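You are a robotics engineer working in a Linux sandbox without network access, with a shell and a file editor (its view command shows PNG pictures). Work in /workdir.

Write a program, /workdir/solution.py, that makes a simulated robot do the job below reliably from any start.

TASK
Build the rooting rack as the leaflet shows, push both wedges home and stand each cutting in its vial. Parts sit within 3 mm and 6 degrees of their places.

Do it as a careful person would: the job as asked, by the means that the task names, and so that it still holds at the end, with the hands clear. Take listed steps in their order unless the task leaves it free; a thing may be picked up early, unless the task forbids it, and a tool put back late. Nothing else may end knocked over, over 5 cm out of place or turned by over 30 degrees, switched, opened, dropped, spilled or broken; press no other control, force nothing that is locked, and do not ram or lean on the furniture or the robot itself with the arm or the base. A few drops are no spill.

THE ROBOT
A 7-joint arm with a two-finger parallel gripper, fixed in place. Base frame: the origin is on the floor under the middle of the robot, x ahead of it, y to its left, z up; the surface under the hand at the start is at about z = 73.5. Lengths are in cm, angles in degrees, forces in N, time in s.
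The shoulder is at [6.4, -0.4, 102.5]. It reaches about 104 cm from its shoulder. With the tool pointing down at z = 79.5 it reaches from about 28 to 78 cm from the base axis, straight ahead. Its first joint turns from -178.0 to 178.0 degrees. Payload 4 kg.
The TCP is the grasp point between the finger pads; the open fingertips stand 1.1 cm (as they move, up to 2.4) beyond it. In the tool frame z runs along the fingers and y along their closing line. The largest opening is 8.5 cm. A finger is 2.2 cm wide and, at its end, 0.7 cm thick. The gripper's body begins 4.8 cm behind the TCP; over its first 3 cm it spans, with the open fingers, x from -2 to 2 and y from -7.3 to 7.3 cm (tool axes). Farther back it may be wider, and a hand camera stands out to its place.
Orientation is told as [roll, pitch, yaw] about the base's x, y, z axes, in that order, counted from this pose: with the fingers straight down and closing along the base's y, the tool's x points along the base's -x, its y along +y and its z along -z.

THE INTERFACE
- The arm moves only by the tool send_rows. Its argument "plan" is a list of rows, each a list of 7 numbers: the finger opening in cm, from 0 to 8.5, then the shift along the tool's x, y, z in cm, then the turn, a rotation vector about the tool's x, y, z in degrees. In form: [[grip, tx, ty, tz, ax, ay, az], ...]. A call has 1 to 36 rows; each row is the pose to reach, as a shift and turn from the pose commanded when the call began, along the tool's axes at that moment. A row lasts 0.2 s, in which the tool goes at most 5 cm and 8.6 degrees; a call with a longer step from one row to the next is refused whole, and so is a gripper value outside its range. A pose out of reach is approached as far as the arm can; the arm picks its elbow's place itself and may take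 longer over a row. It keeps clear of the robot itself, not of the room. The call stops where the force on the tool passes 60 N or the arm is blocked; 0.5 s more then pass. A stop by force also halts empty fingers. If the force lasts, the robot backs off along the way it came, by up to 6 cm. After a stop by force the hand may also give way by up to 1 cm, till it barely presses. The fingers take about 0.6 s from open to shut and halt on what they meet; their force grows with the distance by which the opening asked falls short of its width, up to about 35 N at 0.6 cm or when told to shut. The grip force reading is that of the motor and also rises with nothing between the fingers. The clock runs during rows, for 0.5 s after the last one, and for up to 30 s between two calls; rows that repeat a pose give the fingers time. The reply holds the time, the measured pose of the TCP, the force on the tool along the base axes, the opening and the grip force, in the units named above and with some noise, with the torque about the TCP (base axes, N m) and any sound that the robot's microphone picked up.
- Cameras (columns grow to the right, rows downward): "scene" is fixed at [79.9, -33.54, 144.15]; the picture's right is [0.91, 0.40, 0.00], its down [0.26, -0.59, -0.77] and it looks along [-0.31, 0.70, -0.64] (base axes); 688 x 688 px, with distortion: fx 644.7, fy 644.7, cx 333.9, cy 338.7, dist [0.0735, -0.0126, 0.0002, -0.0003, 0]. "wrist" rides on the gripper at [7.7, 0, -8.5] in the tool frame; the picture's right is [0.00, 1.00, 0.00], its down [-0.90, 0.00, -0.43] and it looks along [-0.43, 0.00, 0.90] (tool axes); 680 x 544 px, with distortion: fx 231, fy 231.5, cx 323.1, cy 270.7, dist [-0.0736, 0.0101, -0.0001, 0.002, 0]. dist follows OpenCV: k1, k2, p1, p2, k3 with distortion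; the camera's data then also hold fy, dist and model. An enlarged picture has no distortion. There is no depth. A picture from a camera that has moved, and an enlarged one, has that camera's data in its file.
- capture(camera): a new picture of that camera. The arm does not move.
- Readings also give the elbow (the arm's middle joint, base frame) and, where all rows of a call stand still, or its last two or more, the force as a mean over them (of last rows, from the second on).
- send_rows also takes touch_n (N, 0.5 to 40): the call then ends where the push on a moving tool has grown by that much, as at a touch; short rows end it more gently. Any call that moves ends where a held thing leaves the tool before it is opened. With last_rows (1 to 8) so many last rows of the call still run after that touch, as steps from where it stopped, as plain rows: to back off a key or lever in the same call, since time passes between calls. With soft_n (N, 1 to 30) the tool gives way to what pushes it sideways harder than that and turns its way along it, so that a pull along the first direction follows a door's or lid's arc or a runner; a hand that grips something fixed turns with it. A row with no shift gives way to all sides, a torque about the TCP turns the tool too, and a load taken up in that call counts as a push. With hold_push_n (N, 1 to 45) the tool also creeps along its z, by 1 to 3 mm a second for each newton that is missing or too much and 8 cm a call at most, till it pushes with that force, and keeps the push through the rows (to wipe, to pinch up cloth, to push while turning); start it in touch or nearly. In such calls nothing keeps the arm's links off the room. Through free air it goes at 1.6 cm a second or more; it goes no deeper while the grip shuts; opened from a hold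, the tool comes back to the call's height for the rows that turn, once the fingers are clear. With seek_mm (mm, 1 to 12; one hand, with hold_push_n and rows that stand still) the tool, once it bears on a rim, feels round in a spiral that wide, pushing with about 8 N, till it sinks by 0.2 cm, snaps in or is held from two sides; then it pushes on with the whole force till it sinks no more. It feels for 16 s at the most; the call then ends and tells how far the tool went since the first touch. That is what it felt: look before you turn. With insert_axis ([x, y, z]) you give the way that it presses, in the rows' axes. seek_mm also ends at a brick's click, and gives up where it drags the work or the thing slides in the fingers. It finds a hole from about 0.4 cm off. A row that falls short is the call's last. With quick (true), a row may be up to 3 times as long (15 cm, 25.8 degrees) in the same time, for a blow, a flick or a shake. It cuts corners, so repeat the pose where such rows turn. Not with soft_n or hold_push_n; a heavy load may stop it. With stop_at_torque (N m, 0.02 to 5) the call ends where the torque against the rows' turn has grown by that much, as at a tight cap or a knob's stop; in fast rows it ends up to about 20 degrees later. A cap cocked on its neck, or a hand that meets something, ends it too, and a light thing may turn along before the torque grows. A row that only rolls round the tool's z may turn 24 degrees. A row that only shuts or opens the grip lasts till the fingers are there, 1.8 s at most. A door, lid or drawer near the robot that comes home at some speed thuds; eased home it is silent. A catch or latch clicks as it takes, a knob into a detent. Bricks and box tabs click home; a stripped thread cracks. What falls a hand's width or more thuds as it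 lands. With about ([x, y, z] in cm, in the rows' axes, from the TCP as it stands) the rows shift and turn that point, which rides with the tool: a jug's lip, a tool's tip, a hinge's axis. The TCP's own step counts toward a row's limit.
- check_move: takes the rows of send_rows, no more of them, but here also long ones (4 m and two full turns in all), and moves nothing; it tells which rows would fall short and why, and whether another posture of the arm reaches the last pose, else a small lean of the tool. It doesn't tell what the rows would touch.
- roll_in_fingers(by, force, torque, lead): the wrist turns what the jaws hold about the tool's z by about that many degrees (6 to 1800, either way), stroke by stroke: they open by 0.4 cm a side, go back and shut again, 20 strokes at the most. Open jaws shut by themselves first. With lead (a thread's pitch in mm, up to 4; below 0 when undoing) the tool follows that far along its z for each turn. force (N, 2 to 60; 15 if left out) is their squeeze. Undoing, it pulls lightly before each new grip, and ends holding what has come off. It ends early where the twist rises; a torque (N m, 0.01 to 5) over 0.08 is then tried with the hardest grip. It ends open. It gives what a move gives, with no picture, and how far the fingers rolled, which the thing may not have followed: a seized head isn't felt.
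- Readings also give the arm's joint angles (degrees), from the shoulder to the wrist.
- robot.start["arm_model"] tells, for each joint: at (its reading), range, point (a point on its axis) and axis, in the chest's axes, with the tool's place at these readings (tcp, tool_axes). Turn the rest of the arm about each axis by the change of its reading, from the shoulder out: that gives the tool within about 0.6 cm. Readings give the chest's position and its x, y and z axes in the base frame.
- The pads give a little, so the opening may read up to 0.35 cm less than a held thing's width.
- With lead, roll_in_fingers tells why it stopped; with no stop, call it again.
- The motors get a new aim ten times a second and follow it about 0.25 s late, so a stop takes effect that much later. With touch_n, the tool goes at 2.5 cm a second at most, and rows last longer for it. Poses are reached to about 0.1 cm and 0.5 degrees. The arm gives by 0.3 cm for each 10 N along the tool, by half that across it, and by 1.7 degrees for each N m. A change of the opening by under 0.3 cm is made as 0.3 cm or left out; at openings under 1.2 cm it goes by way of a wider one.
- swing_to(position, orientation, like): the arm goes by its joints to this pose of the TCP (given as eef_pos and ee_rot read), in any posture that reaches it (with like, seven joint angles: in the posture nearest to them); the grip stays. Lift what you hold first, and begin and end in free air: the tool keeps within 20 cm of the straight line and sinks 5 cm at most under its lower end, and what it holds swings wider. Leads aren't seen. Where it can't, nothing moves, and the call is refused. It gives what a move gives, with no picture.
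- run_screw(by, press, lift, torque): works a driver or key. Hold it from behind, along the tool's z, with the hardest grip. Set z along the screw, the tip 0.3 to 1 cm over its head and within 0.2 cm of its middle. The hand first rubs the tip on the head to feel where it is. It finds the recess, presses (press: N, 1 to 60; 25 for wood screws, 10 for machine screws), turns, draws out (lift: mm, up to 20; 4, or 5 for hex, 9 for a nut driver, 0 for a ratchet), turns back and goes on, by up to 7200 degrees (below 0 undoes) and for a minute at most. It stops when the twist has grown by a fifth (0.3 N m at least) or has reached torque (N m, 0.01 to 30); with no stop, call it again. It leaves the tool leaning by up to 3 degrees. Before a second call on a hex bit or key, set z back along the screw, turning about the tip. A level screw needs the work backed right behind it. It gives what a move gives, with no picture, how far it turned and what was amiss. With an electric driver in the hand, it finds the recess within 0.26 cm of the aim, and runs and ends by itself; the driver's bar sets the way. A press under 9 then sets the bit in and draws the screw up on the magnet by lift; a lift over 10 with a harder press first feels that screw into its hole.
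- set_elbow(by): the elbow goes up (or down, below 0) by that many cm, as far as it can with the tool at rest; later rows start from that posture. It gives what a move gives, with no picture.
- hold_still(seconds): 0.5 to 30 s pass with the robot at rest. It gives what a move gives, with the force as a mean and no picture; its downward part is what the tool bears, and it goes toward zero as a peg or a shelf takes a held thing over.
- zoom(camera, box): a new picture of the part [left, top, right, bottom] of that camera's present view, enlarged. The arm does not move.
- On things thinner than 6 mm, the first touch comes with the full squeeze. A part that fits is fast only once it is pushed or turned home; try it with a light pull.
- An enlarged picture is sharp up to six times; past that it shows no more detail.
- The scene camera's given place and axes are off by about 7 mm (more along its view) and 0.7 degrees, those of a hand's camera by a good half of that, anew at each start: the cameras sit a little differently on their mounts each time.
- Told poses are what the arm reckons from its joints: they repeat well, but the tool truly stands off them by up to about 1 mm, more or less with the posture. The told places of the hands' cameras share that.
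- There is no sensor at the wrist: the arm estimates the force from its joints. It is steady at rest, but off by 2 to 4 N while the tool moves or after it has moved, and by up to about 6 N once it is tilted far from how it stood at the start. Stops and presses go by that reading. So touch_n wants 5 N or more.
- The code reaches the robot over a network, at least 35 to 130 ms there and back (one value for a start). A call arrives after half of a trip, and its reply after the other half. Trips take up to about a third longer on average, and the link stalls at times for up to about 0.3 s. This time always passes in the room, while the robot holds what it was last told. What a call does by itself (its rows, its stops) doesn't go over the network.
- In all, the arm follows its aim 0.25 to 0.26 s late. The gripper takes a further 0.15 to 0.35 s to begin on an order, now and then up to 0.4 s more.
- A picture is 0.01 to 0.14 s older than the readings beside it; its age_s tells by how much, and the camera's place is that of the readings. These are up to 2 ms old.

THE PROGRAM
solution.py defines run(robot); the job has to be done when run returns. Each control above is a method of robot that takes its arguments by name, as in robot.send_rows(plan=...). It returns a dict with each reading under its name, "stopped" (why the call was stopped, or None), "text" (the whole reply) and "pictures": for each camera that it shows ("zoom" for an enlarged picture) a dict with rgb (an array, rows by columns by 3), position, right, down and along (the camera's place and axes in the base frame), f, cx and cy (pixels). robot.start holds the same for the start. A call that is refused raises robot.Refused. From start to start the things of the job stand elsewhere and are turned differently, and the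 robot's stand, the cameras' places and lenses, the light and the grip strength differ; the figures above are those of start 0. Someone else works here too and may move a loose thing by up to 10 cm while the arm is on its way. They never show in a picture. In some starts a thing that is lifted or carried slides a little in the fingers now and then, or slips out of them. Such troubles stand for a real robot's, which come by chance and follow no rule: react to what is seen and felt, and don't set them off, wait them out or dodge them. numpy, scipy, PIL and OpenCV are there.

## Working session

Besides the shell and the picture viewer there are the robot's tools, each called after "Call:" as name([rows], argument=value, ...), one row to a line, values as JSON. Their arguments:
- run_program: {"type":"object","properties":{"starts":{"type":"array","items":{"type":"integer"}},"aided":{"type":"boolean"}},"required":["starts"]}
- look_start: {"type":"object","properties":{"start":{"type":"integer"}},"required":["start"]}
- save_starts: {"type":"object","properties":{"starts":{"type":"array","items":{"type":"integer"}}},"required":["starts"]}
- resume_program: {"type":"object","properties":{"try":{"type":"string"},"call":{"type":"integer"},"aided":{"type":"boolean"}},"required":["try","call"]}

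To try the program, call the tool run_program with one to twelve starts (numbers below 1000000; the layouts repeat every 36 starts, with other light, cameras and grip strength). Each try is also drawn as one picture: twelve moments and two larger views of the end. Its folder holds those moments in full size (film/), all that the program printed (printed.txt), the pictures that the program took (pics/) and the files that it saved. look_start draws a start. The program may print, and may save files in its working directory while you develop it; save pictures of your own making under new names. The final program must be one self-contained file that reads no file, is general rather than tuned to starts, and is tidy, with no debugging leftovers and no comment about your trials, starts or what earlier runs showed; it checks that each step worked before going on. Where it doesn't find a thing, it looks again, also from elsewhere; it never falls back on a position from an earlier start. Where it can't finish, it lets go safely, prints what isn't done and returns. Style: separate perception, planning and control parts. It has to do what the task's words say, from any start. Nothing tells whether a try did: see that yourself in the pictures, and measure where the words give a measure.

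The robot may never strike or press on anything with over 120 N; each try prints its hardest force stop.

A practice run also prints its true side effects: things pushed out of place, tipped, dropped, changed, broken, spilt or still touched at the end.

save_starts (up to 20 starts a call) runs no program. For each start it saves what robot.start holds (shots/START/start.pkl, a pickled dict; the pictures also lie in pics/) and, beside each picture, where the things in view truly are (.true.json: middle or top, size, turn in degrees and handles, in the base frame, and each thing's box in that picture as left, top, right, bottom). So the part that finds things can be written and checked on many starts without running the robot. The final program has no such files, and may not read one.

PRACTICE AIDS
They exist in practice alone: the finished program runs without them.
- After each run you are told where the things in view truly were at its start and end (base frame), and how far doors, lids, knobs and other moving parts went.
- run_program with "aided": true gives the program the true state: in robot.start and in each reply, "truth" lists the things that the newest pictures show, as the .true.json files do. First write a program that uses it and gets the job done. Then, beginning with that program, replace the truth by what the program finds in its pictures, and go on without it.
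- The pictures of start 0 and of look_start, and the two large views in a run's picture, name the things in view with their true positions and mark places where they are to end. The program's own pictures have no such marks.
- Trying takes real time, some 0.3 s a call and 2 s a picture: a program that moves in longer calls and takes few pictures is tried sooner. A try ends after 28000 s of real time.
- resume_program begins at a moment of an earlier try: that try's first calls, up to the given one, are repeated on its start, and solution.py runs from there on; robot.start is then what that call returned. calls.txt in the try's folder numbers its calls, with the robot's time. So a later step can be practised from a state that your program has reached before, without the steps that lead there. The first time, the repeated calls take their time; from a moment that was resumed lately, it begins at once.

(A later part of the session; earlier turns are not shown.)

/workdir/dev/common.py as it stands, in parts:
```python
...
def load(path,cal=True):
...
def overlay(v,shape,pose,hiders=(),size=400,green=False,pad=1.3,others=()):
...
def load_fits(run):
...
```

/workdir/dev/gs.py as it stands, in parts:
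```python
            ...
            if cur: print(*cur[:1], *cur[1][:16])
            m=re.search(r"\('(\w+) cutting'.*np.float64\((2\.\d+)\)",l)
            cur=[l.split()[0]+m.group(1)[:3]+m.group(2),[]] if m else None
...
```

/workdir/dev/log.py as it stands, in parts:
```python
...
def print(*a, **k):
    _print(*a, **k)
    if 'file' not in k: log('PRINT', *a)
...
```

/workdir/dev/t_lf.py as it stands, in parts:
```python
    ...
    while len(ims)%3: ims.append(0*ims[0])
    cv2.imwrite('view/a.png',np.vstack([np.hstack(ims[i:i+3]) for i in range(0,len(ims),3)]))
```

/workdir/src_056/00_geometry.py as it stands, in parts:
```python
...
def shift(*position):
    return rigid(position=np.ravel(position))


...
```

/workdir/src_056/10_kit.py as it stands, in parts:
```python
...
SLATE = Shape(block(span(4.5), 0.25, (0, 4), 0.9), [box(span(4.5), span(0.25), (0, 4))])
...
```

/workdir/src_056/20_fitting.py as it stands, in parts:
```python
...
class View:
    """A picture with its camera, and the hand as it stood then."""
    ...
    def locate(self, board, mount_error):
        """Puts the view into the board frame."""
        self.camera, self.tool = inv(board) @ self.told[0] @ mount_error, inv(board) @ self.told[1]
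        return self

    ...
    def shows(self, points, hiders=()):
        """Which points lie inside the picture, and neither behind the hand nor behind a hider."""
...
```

```bash
cd /workdir; cat runs/056_start1126/printed.txt | uniq -c | head -20; grep -n "PRINT\|found\|PLAN" runs/056_start1126/log.txt | sed 's/np.float64//g; s/array//g; s/  */ /g' | cut -c1-170 | head -50; ls runs/056_start1126 | head -30
```

```text
      2 slate: the slate would not go in
      1 slate: it slipped out of the fingers
     20 slate: no slate is to be had
      1 Giving up: the slate could not be fitted.
      1 Not done: slate, top rail, left wedge, right wedge, vial 1, vial 2, vial 3, vial 4, purple cutting, green cutting, red cutting, yellow cutting
      1 calls 728 real 1808 t 1253.5
15:#25 found purple cutting (([31.26, -1.98, 1.49]), ([-0.98, -0.18, -0.07])) 0.69
16:#25 found green cutting (([35.59, -7.61, 1.57]), ([-0.35, -0.93, -0.15])) 0.71
17:#25 found red cutting (([28.35, 5.43, 1.77]), ([-0.42, 0.87, -0.27])) 0.7
18:#25 found yellow cutting (([ 25.3 , -20.52, 1.66]), ([ 0.46, 0.87, -0.18])) 0.62
19:#25 found wedge (([ 9.5 , -22.77, 0. ]), ([0., 0., 1.])) 0.73
20:#25 found wedge (([ 12.96, -11.52, 0. ]), ([0., 0., 1.])) 0.72
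21:#25 found vial (([-26.22, -21.05, 0. ]), ([0., 0., 1.])) 0.48
22:#25 found vial (([-35.34, -6.24, 0. ]), ([0., 0., 1.])) 0.43
23:#25 found vial (([ -6.19, -11.85, 0. ]), ([0., 0., 1.])) 0.41
24:#25 found vial (([ 6.39, -7.75, 0. ]), ([0., 0., 1.])) 0.39
26:#25 PLAN left cheek ('cheek', ([-22.5 , 1.5 , 1.36]), '>', ([-13.8, 0. , 2. ]), True, (1.2), 0, 0, (0.0))
75:#59 PLAN right cheek ('cheek', ([22.5 , 1.5 , 1.36]), '>', ([13.8, 0. , 2. ]), True, (1.2), 0, 0, (0.1))
128:#94 PLAN slate ('slate', ([-33.5, 2.5, 0.4]), '>', ([ 0. , -3.5, 0.8]), True, (0.5), 10, 10, (0.4))
246:#183 PRINT slate: the slate would not go in
279:#214 found slate (([ 9.04, -23.86, 0.25]), ([ 0.01, -1. , 0. ])) 0.18
282:#214 PLAN slate ('slate', ([-33.51, 2.53, 0.42]), '>', ([ 0. , -3.5, 0.8]), True, (0.5), 2, 0, (0.9))
402:#307 PRINT slate: the slate would not go in
407:#310 PRINT slate: it slipped out of the fingers
433:#332 found slate (([-29.5 , 8.64, 0.25]), ([ 0.01, -1. , 0. ])) 0.4
438:#332 PLAN slate None
439:#332 PRINT slate: no slate is to be had
463:#352 found slate (([-28.98, 0.76, 0.25]), ([-0., 1., 0.])) 0.31
466:#352 PLAN slate None
467:#352 PRINT slate: no slate is to be had
493:#376 found slate (([-28.83, 0.59, 0.25]), ([0.01, 1. , 0. ])) 0.32
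496:#376 PLAN slate None
497:#376 PRINT slate: no slate is to be had
521:#396 found slate (([-28.34, 4.03, 0.25]), ([0.2 , 0.98, 0. ])) 0.21
524:#396 PLAN slate None
525:#396 PRINT slate: no slate is to be had
549:#416 found slate (([-28.92, 5.55, 0.25]), ([ 0., -1., 0.])) 0.23
552:#416 PLAN slate None
553:#416 PRINT slate: no slate is to be had
577:#436 found slate (([-29.3 , 8.64, 0.25]), ([ 0.01, -1. , 0. ])) 0.39
580:#436 PLAN slate None
581:#436 PRINT slate: no slate is to be had
605:#456 found slate (([-28.99, 1.44, 0.25]), ([0.05, 1. , 0. ])) 0.21
608:#456 PLAN slate None
609:#456 PRINT slate: no slate is to be had
633:#476 found slate (([-28.93, 3.15, 0.25]), ([-0.05, 1. , 0. ])) 0.2
636:#476 PLAN slate None
637:#476 PRINT slate: no slate is to be had
661:#496 found slate (([-13.42, -24.43, -0.65]), ([ 0., -1., 0.])) 0.25
664:#496 PLAN slate None
665:#496 PRINT slate: no slate is to be had
689:#516 found slate (([-28.97, 0.15, 0.25]), ([0., 1., 0.])) 0.35
692:#516 PLAN slate None
693:#516 PRINT slate: no slate is to be had
717:#536 found slate (([-29.33, 8.66, 0.25]), ([ 0.01, -1. , 0. ])) 0.36
720:#536 PLAN slate None
calls.txt
film
film.png
fits.pkl
log.txt
piccalls.pkl
pics
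printed.txt
solution.py
state195.pkl
state25.pkl
state313.pkl
state333.pkl
state353.pkl
state377.pkl
state397.pkl
state417.pkl
state437.pkl
state457.pkl
state477.pkl
state497.pkl
state517.pkl
state537.pkl
state557.pkl
state577.pkl
state59.pkl
state597.pkl
state617.pkl
state641.pkl
state661.pkl
```

```bash
cd /workdir; dev/lg 056_start1126 296 313; ls runs/056_start1126/film; ls runs/056_start1126/pics | sed -n 150,175p
```

```text
#296 send_ n1 t406 [ 2.02 -3.27 6.71] F [0.9 0.4 0.1] g 0.47 27.6 
#297 send_ n14 {'touch_n': 6} t408 [ 2.01 -3.24 6.34] F [2.6 1.1 1.4] g 0.47 26.9 stopped in row 6: the force on the tool changed by as much as was aske
#298 send_ n12 {'touch_n': 6} t409 [ 2.04 -3.39 6.32] F [ 1.9 0.1 -0.1] g 0.47 27.7 stopped in row 5: the force on the tool changed by as much as was aske
#302 held SLATE [299, 300, 302] [ 0.01 0.06 -0. -0.03 0.01 0.06] s0.37 at [-0.03 -3.41 2. ]
#303 send_ n29 t418 [ 2.02 -3.34 7.8 ] F [ 1.4 -0.7 -0.8] g 0.47 27.3 
#307 held SLATE [304, 305, 307] [ 0.01 0.06 -0.13 0.1 0.79 0.19] s0.39 at [-0.09 -3.36 3.63]
#307 PRINT slate: the slate would not go in
#308 send_ n4 t422 [ 2.04 -3.45 16.94] F [ 1.5 0.1 -1.5] g 0.47 27.2 
#309 send_ n1 t423 [ 2.01 -3.39 18.92] F [ 0.4 -0.2 -1.9] g 0.47 27.8 
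#310 swing n0 t425 [-29.09 2.77 17.05] F [ 0.7 0.8 -0.5] g 0.0 23.7 the held thing left the tool; the commanded pose is now the measured o heard: thud
#310 PRINT slate: it slipped out of the fingers
#311 send_ n2 t427 [-28.66 2.9 17.06] F [ 0.3 -0.6 0.6] g 1.67 0.1 
#312 send_ n4 t428 [-28.71 2.84 20.11] F [ 1.9 -0.4 -1.3] g 1.67 0.0 
#313 send_ n1 t429 [-28.71 2.83 20.06] F [ 2.1 -0.3 -1.3] g 1.67 0.2 
00_0s.png
01_91s.png
02_138s.png
03_216s.png
04_336s.png
05_380s.png
06_410s.png
07_557s.png
08_763s.png
09_950s.png
10_1114s.png
11_1254s.png
144_scene.png
145_zoom.json
145_zoom.png
148_wrist.json
148_wrist.png
149_zoom.json
149_zoom.png
150_scene.json
150_scene.png
151_zoom.json
151_zoom.png
153_wrist.json
153_wrist.png
154_zoom.json
154_zoom.png
155_scene.json
155_scene.png
156_zoom.json
156_zoom.png
159_wrist.json
159_wrist.png
160_zoom.json
160_zoom.png
161_scene.json
161_scene.png
162_zoom.json
```

View /workdir/runs/056_start1126/film.png

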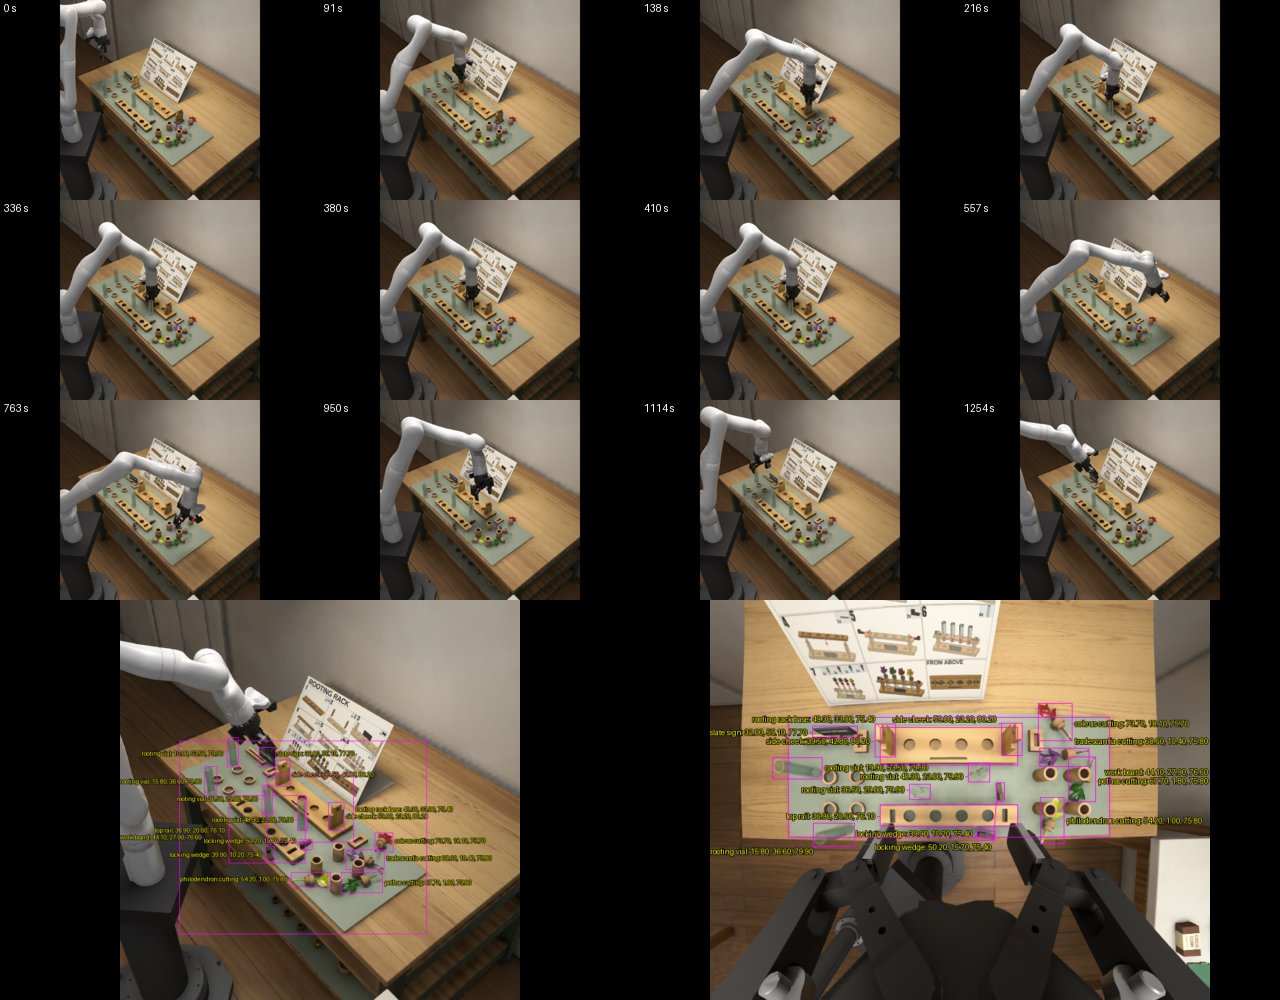

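```bash
cd /workdir; cat > dev/t_x.py <<'EOF'
from common import *
F=load_fits('056_start1126')
ff=[f for f in F if f['calls'] and 313<f['calls'][0]<335]
import pickle
pc=pickle.load(open('runs/056_start1126/piccalls.pkl','rb'))
files=sorted((f for f in os.listdir('runs/056_start1126/pics') if f.endswith('.png') and not f.startswith('000')),key=lambda f:int(f.split('_')[0]))
import json
d=pickle.load(open('runs/056_start1126/state313.pkl','rb'))
ims=[]
for c,fn in zip(pc,files):
    if 313<c<335 and 'wrist' in fn:
        j=json.load(open('runs/056_start1126/pics/'+fn.replace('.png','.json')))
        im=cv2.imread('runs/056_start1126/pics/'+fn)
        v=View(dict(j,rgb=im[...,::-1]),'wrist',dict(ee_rot=[0,0,0],eef_pos=[0,0,0],grip_width=8)).locate(d['board'],d['mount']['wrist'])
        if v.shows(np.array([[-30,2.5,3.]]))[0] and norm(v.eye-[-30,2.5,3])<50:
            ims.append(overlay(v,SLATE,shift(-30,2.5,0.4),size=400,pad=1.8))
print(len(ims))
while len(ims)%3: ims.append(ims[0]*0)
cv2.imwrite('view/a.png',np.vstack([np.hstack(ims[i:i+3]) for i in range(0,len(ims),3)]))
EOF
dev/py dev/t_x.py; cat src/10_kit.py src/12_kinds.py
```

```text
4
# ==================================================================================================
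# The kit and the hand
# ==================================================================================================

BOARD_HEIGHT = 74.4                    # over the floor, roughly; it is measured at the start
BOARD_X, BOARD_Y, TABLE_Z = (-44, 44), (-23.5, 9), -0.9
BASE_TOP, RAIL_SEAT, RAIL_TOP, SOCKET_FLOOR = 2.0, 8.0, 9.0, 0.8
MORTISE_X, SOCKETS_X, SLOT_Y = 13.8, (-9.6, -3.2, 3.2, 9.6), -3.5
VIAL_RADIUS, VIAL_LENGTH = 1.4, 11.0
RINGS = list(itertools.product((-31.0, -23.5), (-7.5, -16.0)))
TUBES = list(itertools.product((23.5, 32.0), (-7.5, -16.0)))
CHEEK_RESTS = (shift(-22.5, 1.5, 1.36), shift(22.5, 1.5, 1.36))
SLATE_REST, RAIL_REST = shift(-33.5, 2.5, 0.4), shift(0, -17.5, 1.2)


def pierced_top(half_width, z):
    """The top edges that the base and the rail share: outline, mortises and round holes."""
    return np.vstack([rectangle(span(17), span(half_width), z, 2.0)]
                     + [rectangle((x - 0.64, x + 0.64), span(1.64), z) for x in span(MORTISE_X)]
                     + [circle(1.46, z, x, count=10) for x in SOCKETS_X])


def mirrored(half_profile):
    return [(0, y, z) for y, z in half_profile] + [(0, -y, z) for y, z in half_profile[::-1]]


BASE = Shape(np.vstack([pierced_top(4.5, BASE_TOP),
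                        rectangle(span(4.54), (SLOT_Y - 0.29, SLOT_Y + 0.29), BASE_TOP)]),
             [box(span(17), span(4.5), (0, BASE_TOP))])
FIXTURES = Shape(
    np.vstack([circle(r, 1.2, x, y, 8) for x, y in RINGS for r in (1.48, 2.0)]
              + [circle(r, 5.4, x, y, 8) for x, y in TUBES for r in (1.1, 1.7)]),
    [post(2.0, (0, 1.2), x, y) for x, y in RINGS] + [post(1.7, (0, 5.4), x, y) for x, y in TUBES]
    + [box((x - 1.7, x + 1.7), (-1.3, 4.3), (0, 1.2)) for x in span(22.5)]
    + [box((-39.05, -27.95), (1.3, 3.7), (0, 1.2))]
    + [box((x - 0.5, x + 0.5), (-20.7, -14.3), (0, 1.2)) for x in span(6.4)])

# Origins: a cheek's amid its lower shoulders, a cutting's under its collar, the others' underneath.
CHEEK = Shape(
    np.vstack([prism(mirrored([(2.67, 0.03), (2.67, 5.97)]), 0.57 * X, 0.9),
               prism(mirrored([(1.6, -1), (1.6, 0)]), 0.6 * X, 0.6),
               prism(mirrored([(1.6, 6), (1.6, 8.6)]), 0.6 * X, 0.6),
               prism(mirrored([(0.64, 7), (0.64, 7.86)]), 0.6 * X, 0.6),
               rectangle(span(0.45), span(1.45), 8.75, 0.6)]),
    [box(span(0.6), span(2.7), (0, 6)), box(span(0.6), span(1.6), (-1.15, 8.75))],
    opaque=[box(span(0.58), span(2.68), (0.02, 5.98)), box(span(0.6), span(1.6), (-1, 8.6))])
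SLATE = Shape(block(span(4.5), 0.25, (0, 4), 0.9), [box(span(4.5), span(0.25), (0, 4))])
RAIL = Shape(np.vstack([pierced_top(2.5, 1.0), rectangle(span(17), span(2.5), 0.0, 2.0)]),
             [box(span(17), span(2.5), (0, 1))])
WEDGE_HEAD = box((-2.2, -0.4), span(0.6), (0, 2))
WEDGE = Shape(
    np.vstack([block((-2.18, -0.42), 0.58, (0.02, 1.98)), block((-0.4, 2.0), 0.6, (0, 0.8)),
               outline(np.array(mirrored([(0.4, 0.2), (0.4, 0.6)])) + 2.2 * X, 0.6)]),
    [WEDGE_HEAD, box(span(2.2), span(0.6), (0, 0.8))],
    opaque=[WEDGE_HEAD.swollen(-0.02), box((-0.5, 2.0), span(0.6), (0, 0.8)),
            box((1.9, 2.2), span(0.4), (0.2, 0.6))])
VIAL = Shape(
    np.vstack([circle(r, z)
               for r, z in ((1.4, 11), (1.2, 11), (1.08, 10.89), (1.08, 0.4), (1.4, 0.2))]),
    [post(VIAL_RADIUS, (0, VIAL_LENGTH))], [(1.4, 0.2, 11), (1.08, 0.4, 10.89)], [])
VIAL_ENDS = Shape(np.vstack([VIAL.edges, circle(1.2, 0)]), VIAL.solids, [], [])
END_FOR_END = shift(VIAL_LENGTH * Z) @ turn(Y, 180)
CORK = [post(1.45, (0, 1.3)), post(1.35, (1.2, 1.4)), post(1.05, (-0.9, 0))]
STEM = post(0.2, (-5, 5.2))
LEAF_FAN = [box(span(2.2), span(0.7), (3.2, 6.0)), box(span(1.2), span(0.7), (6.0, 7.9))]
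CUTTING = Shape(
    np.vstack([circle(r, z) for r, z in ((1.35, 1.4), (1.45, 1.3), (1.45, 0), (0.93, -1))]),
    [*CORK, STEM, *LEAF_FAN],
    [(1.45, 0, 1.3), (1.05, -0.88, 0), (0.2, -4.8, -1), (0.2, 1.4, 3.0)], [*CORK, STEM])
LEAFLET = Shape(rectangle(span(21), (0, 29.7), 0.0, 2.5), [box(span(21), (-0.5, 29.7), (-0.8, 0))])
LEAFLET_LEAN = shift(0, 0, -0.3) @ turn(X, 60)

PAD_LENGTH = 3.75
FINGERS_DOWN = np.diag([-1.0, 1.0, -1.0])   # the tool's axes at zero roll, pitch and yaw


def fingertip(opening):
    """How far the fingertips stand beyond the TCP; the fingers swing on links."""
    return np.sqrt(5.715 ** 2 - (opening / 2 - 0.52) ** 2) - 3.28


def link(a, b, half_width, half_thickness):
    a, b = np.array(a, float), np.array(b, float)
    return Solid(frame((a + b) / 2, b - a, X), (half_width, half_thickness, norm(b - a) / 2 + 0.5))


@lru_cache(maxsize=None)
def hand_solids(opening):
    """The hand in the tool frame, pads first."""
    tip, half = fingertip(opening), opening / 2
    crank = np.interp(opening, (0, 4, 8.5), (5.7, 6.3, 6.3)), -6.3 - 0.29 * opening
    finger = [box(span(1.1), (half, half + 0.7), (tip - PAD_LENGTH, tip)),
              box(span(0.75), (half + 0.7, half + 1.35), (tip - 4.2, tip - 0.65)),
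              box(span(1.4), (half + 0.15, half + 2.5), (tip - 5.6, tip - 3.9)),
              link((0, half + 2.5, tip - 5), (0, *crank), 1.7, 0.65),
              link((0, half + 0.75, tip - 4.6), (0, 1.27, -7.9), 1.95, 0.6),
              link((0, 3.5, -8.6), (0, *crank), 0.6, 0.8)]
    return [part.moved(turn(Z, side)) for part in finger for side in (0, 180)] + [
        box(span(1.5), span(2.6), (-7, -4.8)), box(span(1.5), span(4.2), (-10.2, -6.8)),
        post(3.8, (-24, -10.1)), box((-5.7, -3.4), span(1.4), (-12.5, -8.2)),
        box((3.5, 8), span(4.8), (-17.7, -13.9)), box((3.5, 7), span(0.7), (-13.3, -10.2)),
        box((6.2, 9.9), span(1.4), (-11.7, -8.1))]


@lru_cache(maxsize=None)
def hand_skin(opening):
    return np.vstack([solid.skin(0.6 if k < 4 else 1.5)
                      for k, solid in enumerate(hand_solids(opening))])


@dataclass
class Pinch:
    """A place on a part where two opposite faces can be gripped."""
    centre: tuple
    across: np.ndarray
    width: float
    depths: tuple       # how far past the centre the fingertips may reach, best first
    cost: float = 0.0


@dataclass(eq=False)
class Kind:
    """A sort of part: its shape, its colours, how it comes to rest and where it can be held."""
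    name: str
    shape: Shape
    colours: list       # (colour, the solids of that colour)
    rests: list         # poses on level ground, up to a shift and a turn about the vertical
    pinches: list
    turns: int = 1      # so many turns about its own z axis look alike; 0 for any
    slack: tuple = 0, 0  # how far it strays from such a rest: height, tilt
    is_soft: bool = False
    tumbles: tuple = ()  # further rests that a fall may leave it in


def lying(axis, angle, height):
    return shift(0, 0, height) @ turn(axis, angle)


def all_round(z, width, depths, cost=0.0):
    return [Pinch((0, 0, z), heading(angle), width, depths, cost) for angle in range(0, 180, 15)]


CHEEKS = Kind("cheek", CHEEK, [("wood", CHEEK.solids)], [lying(Y, 90, 0.6)],
              [Pinch((0, 0, 6.4), X, 1.2, (1.2,)), Pinch((0, 0, 7.8), Y, 3.2, (1.3, 0.5), 1.0),
               Pinch((0, 0, 5.0), Y, 5.4, (1.0, 0.3, -0.2), 1.5)], 2)
SLATES = Kind("slate", SLATE, [("slate", [SLATE.solids[0].swollen(0.2)])],
              [lying(X, -90, 0.25), lying(X, 90, 0.25)],
              [Pinch((x, 0, 3.0), Y, 0.5, (1.1,), 0.3 * abs(x)) for x in (0, -2, 2)])
RAILS = Kind("top rail", RAIL, [("wood", RAIL.solids)], [np.eye(4)],
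             [Pinch((x, 0, 0.5), Y, 5.0, (0.9, 0.3), 0.4 * abs(x)) for x in (0, -2, 2)], 2)
WEDGES = Kind("wedge", WEDGE, [("walnut", WEDGE.solids)],
              [np.eye(4), lying(X, 90, 0.6), lying(X, -90, 0.6), lying(Y, -90, 2.2)],
              [Pinch((-1.75, 0, 1.2), Y, 1.2, (0.8, 0.4, 0.0)),
               Pinch((-0.9, 0, 1.3), Y, 1.2, (0.2,), 1.5),
               *(Pinch((x, 0, 0.6), Y, 1.2, (0.3, 0.0), 2.0) for x in (-1, 0, 1, 1.8)),
               Pinch((0, 0, 0.6), X, 4.4, (0.35, 0.2), 3.0),
               Pinch((-1.3, 0, 1), Z, 2.0, (0.2, -0.42), 2.0),
               Pinch((-1.0, 0, 1), Z, 2.0, (0.2, -0.2), 2.0)],
              tumbles=(lying(Y, 180, 2.0), lying(Y, 153.4, 1.6)))
VIALS = Kind("vial", VIAL, [("glass", VIAL.solids)], [np.eye(4), lying(X, 90, VIAL_RADIUS)],
             [*all_round(9.8, 2.8, (1.1, 0.5)), *all_round(6.5, 2.8, (1.0, 0.5), 2.0),
              *all_round(2.6, 2.8, (0.8,), 4.0)], 0)
CUTTINGS = {
    colour: Kind(f"{colour} cutting", CUTTING, [(colour, LEAF_FAN), ("wood", CORK)],
                 [lying(X, 96, 1.55)],
                 all_round(1.3, 2.9, (0.7, 0.4))
                 + [Pinch((x, 0, 0.2), Z, 2.45, (-0.35,), 3.0 + abs(x)) for x in (0, -0.5, 0.5)],
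                 0, (0.15, 8), True)
    for colour in ("purple", "green", "red", "yellow")}


@dataclass(eq=False)
class Part:
    kind: Kind
    pose: np.ndarray = None     # None while its whereabouts are unknown
    fitted: bool = False        # whether it is in its place in the rack
    hints: tuple = ()           # poses near which it may be, while it is lost
    evidence: float = 0.0       # how much speaks for it lying this way round and not the other

    def lose(self):
        self.pose, self.hints = None, (self.pose,)

    @property
    def solids(self):
        return [] if self.pose is None else moved(self.kind.shape.solids, self.pose)

    @property
    def hiders(self):
        return [] if self.pose is None else moved(self.kind.shape.opaque, self.pose)

    @property
    def points(self):
        return apply(self.pose, self.kind.shape.skin)


@dataclass
class Seat:
    """A place in the rack."""
    name: str
    kind: Kind
    pose: np.ndarray
    entry: np.ndarray           # from where the part is let go back to where it starts to go in
    mouths: list                # the points to watch as it goes in, in the part's frame
    short: tuple = 0, 0, 0      # from its place to where it is let go, if it is pressed home after
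    part: Part = None           # the part that sits in it

    def poses(self, base):
        count = self.kind.turns or 24
        return np.array([base @ self.pose @ turn(Z, 360 * k / count) for k in range(count)])

    def goals(self, base):
        return self.poses(base @ shift(self.short))

    def miss(self, base, pose):
        """How far the middle of a part at this pose is from its place, and how far it is turned."""
        middle = self.kind.shape.skin.mean(0) * Z
        distance = norm(apply(pose, middle) - apply(base @ self.pose, middle))
        if self.kind.turns:
            return distance, min(gap(goal, pose)[1] for goal in self.poses(base))
        return distance, angle_between(pose[:3, 2], Z)

    def takes(self, base, pose):
        distance, angle = self.miss(base, pose)
        return distance < 0.35 + 1.35 * norm(self.short) and angle < 6


def rack_seats(leaf_order):
    """The rack's places in the leaflet's order."""
    sides = (("left", -1), ("right", 1))
    return [
        *(Seat(f"{name} cheek", CHEEKS, shift(side * MORTISE_X, 0, BASE_TOP), 1.15 * Z, [2 * Z])
          for name, side in sides),
        Seat("slate", SLATES, shift(0, SLOT_Y, SOCKET_FLOOR), (BASE_TOP - SOCKET_FLOOR) * Z,
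             [2 * Z]),
        Seat("top rail", RAILS, shift(0, 0, RAIL_SEAT), 2.75 * Z,
             [x * X + 2 * Z for x in span(MORTISE_X)]),
        *(Seat(f"{name} wedge", WEDGES, shift(side * 14.0, 0, RAIL_TOP) @ turn(Z, 90 + 90 * side),
               0.9 * side * X, [-X], 1.7 * side * X) for name, side in sides),
        *(Seat(f"vial {k + 1}", VIALS, shift(x, 0, SOCKET_FLOOR), (RAIL_TOP - SOCKET_FLOOR) * Z,
               [11 * Z]) for k, x in enumerate(SOCKETS_X)),
        *(Seat(f"{colour} cutting", CUTTINGS[colour], shift(x, 0, SOCKET_FLOOR + VIAL_LENGTH),
               4.8 * Z, [Z]) for colour, x in zip(leaf_order, SOCKETS_X))]


ABOVE_VIALS = 12.5  # the height at which the hand passes over everything loose
BLANKET = box(span(70), (-70, 32), (-5, ABOVE_VIALS - 2.8))
OFF_TABLE = [box(span(70), (-60, -26.2), span(30)), box((52, 70), span(60), span(30)),
             box((-70, -52), span(60), span(30))]


class Bench:
    """What is known of the things on the table."""

    GROUND = [box(BOARD_X, BOARD_Y, (-3, 0)), box(span(70), (-25, 70), (-5, TABLE_Z))]
    FENCE = [box(span(5), (-30, 70), (-5, 90)).moved(shift(x, 0, 0)) for x in span(74)]

    def __init__(self):
        self.base, self.leaflet, self.reference = np.eye(4), None, None
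        self.parts = [*(Part(CHEEKS, rest) for rest in CHEEK_RESTS), Part(SLATES, SLATE_REST),
                      Part(RAILS, RAIL_REST), *map(Part, [WEDGES] * 2 + [VIALS] * 4),
                      *map(Part, CUTTINGS.values())]

    def of(self, kinds):
        return [part for part in self.parts if not kinds or part.kind in kinds]

    def loose(self, *kinds):
        return [part for part in self.of(kinds) if not part.fitted]

    def known(self, *kinds):
        return [part for part in self.loose(*kinds) if part.pose is not None]

    def fitted(self, *kinds):
        return [part for part in self.of(kinds) if part.fitted]

    def lost(self):
        """The parts to look for, the plainest to see first."""
        return sorted((part for part in self.parts if part.pose is None),
                      key=lambda part: (part.kind is VIALS, part.kind is WEDGES))

    def accept(self, seat, part):
        part.pose = min(seat.poses(self.base), key=lambda pose: gap(pose, part.pose)[1])
        part.fitted, seat.part = True, part

    def rack(self, *without):
        return [*moved(BASE.solids, self.base),
                *(solid for part in self.fitted() if part not in without for solid in part.solids)]

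    def rack_top(self):
        """The parts into which the next part goes, as one shape."""
        pieces = [(part.kind.shape, part.pose) for part in self.fitted(CHEEKS, RAILS, VIALS)]
        pieces += [] if self.fitted(RAILS) else [(BASE, self.base)]
        return Shape(np.vstack([apply(pose, shape.edges) for shape, pose in pieces]),
                     [solid for shape, pose in pieces for solid in moved(shape.opaque, pose)])

    def move_rack(self, by):
        self.base = by @ self.base
        for part in self.fitted():
            part.pose = by @ part.pose

    def clutter(self, *without):
        """Everything else that stands about; glass, which topples, gets a wider berth."""
        return [*self.FENCE, *FIXTURES.solids, *moved(LEAFLET.solids, self.leaflet),
                *(solid.swollen(0.4 * (part.kind is VIALS)) for part in self.loose()
                  if part not in without for solid in part.solids)]

    def solids(self, *without):
        return [*self.GROUND, *self.rack(*without), *self.clutter(*without)]

    def obstacles(self, *without):
        """What a travelling hand avoids; loose things may have been moved to anywhere."""
        return [BLANKET, *self.solids(*without)]

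    def hiders(self, *without):
        return [*moved(BASE.solids, self.base), *FIXTURES.solids,
                *(solid for part in self.parts if part not in without for solid in part.hiders)]
```

View /workdir/view/a.png

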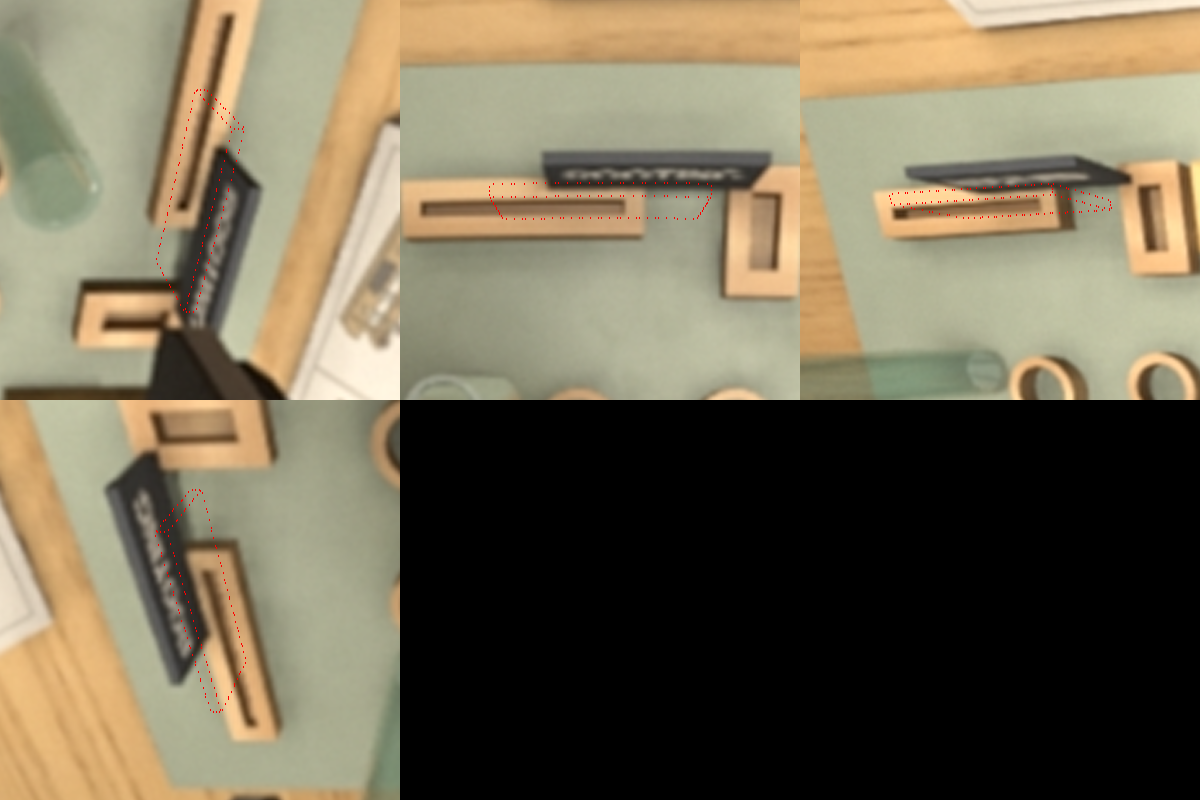

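```bash
cd /workdir; grep -H "slipped out\|has slid" runs/*/printed.txt | sed 's/runs\///; s/\/printed.txt//' | awk -F: '{print $1, $2, $3}' | uniq -c | tail -70; ls -d runs/0[3-5]* | wc -l
```

```text
      1 031_start0 left cheek  the cheek has slid in the fingers
      2 031_start0 vial 4  it slipped out of the fingers
      3 031_start0 purple cutting  it slipped out of the fingers
      2 031_start0 green cutting  it slipped out of the fingers
      1 031_start2 purple cutting  it slipped out of the fingers
      1 031_start3 right cheek  the cheek has slid in the fingers
      1 031_start3 purple cutting  it slipped out of the fingers
      2 031_start4 slate  the slate has slid in the fingers
      1 031_start42 purple cutting  it slipped out of the fingers
      1 031_start9 left cheek  the cheek has slid in the fingers
      1 031_start9 vial 2  the vial has slid in the fingers
      3 031_start9 purple cutting  it slipped out of the fingers
      2 031_start9 green cutting  it slipped out of the fingers
      1 045_start0 yellow cutting  it slipped out of the fingers
      1 047_start0 vial 4  it slipped out of the fingers
      1 047_start18 purple cutting  the purple cutting has slid in the fingers
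      1 047_start18 purple cutting  it slipped out of the fingers
      1 047_start18 purple cutting  the purple cutting has slid in the fingers
      3 047_start3 left wedge  the wedge has slid in the fingers
      1 047_start3 purple cutting  the purple cutting has slid in the fingers
      1 047_start9 right cheek  the cheek has slid in the fingers
      6 047_start9 right wedge  the wedge has slid in the fingers
      1 050_start11 left cheek  it slipped out of the fingers
      2 050_start11 purple cutting  the purple cutting has slid in the fingers
      1 050_start11 yellow cutting  the yellow cutting has slid in the fingers
      7 050_start12 red cutting  the red cutting has slid in the fingers
      1 050_start13 slate  it slipped out of the fingers
      1 050_start13 top rail  the top rail has slid in the fingers
      1 050_start13 vial 3  the vial has slid in the fingers
      1 050_start14 top rail  it slipped out of the fingers
      1 050_start14 vial 4  it slipped out of the fingers
      1 050_start15 vial 2  it slipped out of the fingers
      1 050_start6 top rail  the top rail has slid in the fingers
      1 050_start6 vial 1  the vial has slid in the fingers
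      1 050_start6 purple cutting  the purple cutting has slid in the fingers
      1 050_start9 vial 3  the vial has slid in the fingers
      1 051_start14 yellow cutting  the yellow cutting has slid in the fingers
      4 051_start17 right wedge  the wedge has slid in the fingers
      1 051_start19 right cheek  the cheek has slid in the fingers
      6 051_start19 right wedge  the wedge has slid in the fingers
      1 051_start21 right cheek  the cheek has slid in the fingers
      1 051_start21 vial 3  the vial has slid in the fingers
      1 051_start21 vial 4  the vial has slid in the fingers
      1 051_start21 purple cutting  the purple cutting has slid in the fingers
      1 051_start8 vial 4  the vial has slid in the fingers
      1 051_start8 green cutting  the green cutting has slid in the fingers
      1 053_start0 vial 2  it slipped out of the fingers
      1 053_start0 vial 2  the vial has slid in the fingers
      1 053_start0 vial 4  the vial has slid in the fingers
      1 053_start9 left cheek  the cheek has slid in the fingers
      1 054_start110 slate  it slipped out of the fingers
      1 054_start110 vial 4  it slipped out of the fingers
      1 054_start259 left cheek  the cheek has slid in the fingers
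      1 054_start372 vial 1  it slipped out of the fingers
      1 054_start372 vial 2  the vial has slid in the fingers
      2 054_start372 vial 3  the vial has slid in the fingers
      1 054_start474 slate  the slate has slid in the fingers
      1 054_start474 top rail  it slipped out of the fingers
      1 054_start474 left wedge  it slipped out of the fingers
      1 055_start474 left wedge  it slipped out of the fingers
      1 055_start562 left cheek  it slipped out of the fingers
      1 055_start601 green cutting  the green cutting has slid in the fingers
      2 055_start601 red cutting  the red cutting has slid in the fingers
      1 055_start649 right cheek  the cheek has slid in the fingers
      1 055_start872 top rail  it slipped out of the fingers
      1 056_start1126 slate  it slipped out of the fingers
      2 056_start1283 left wedge  the wedge has slid in the fingers
      1 056_start942 top rail  the top rail has slid in the fingers
      1 056_start990 slate  the slate has slid in the fingers
105
```

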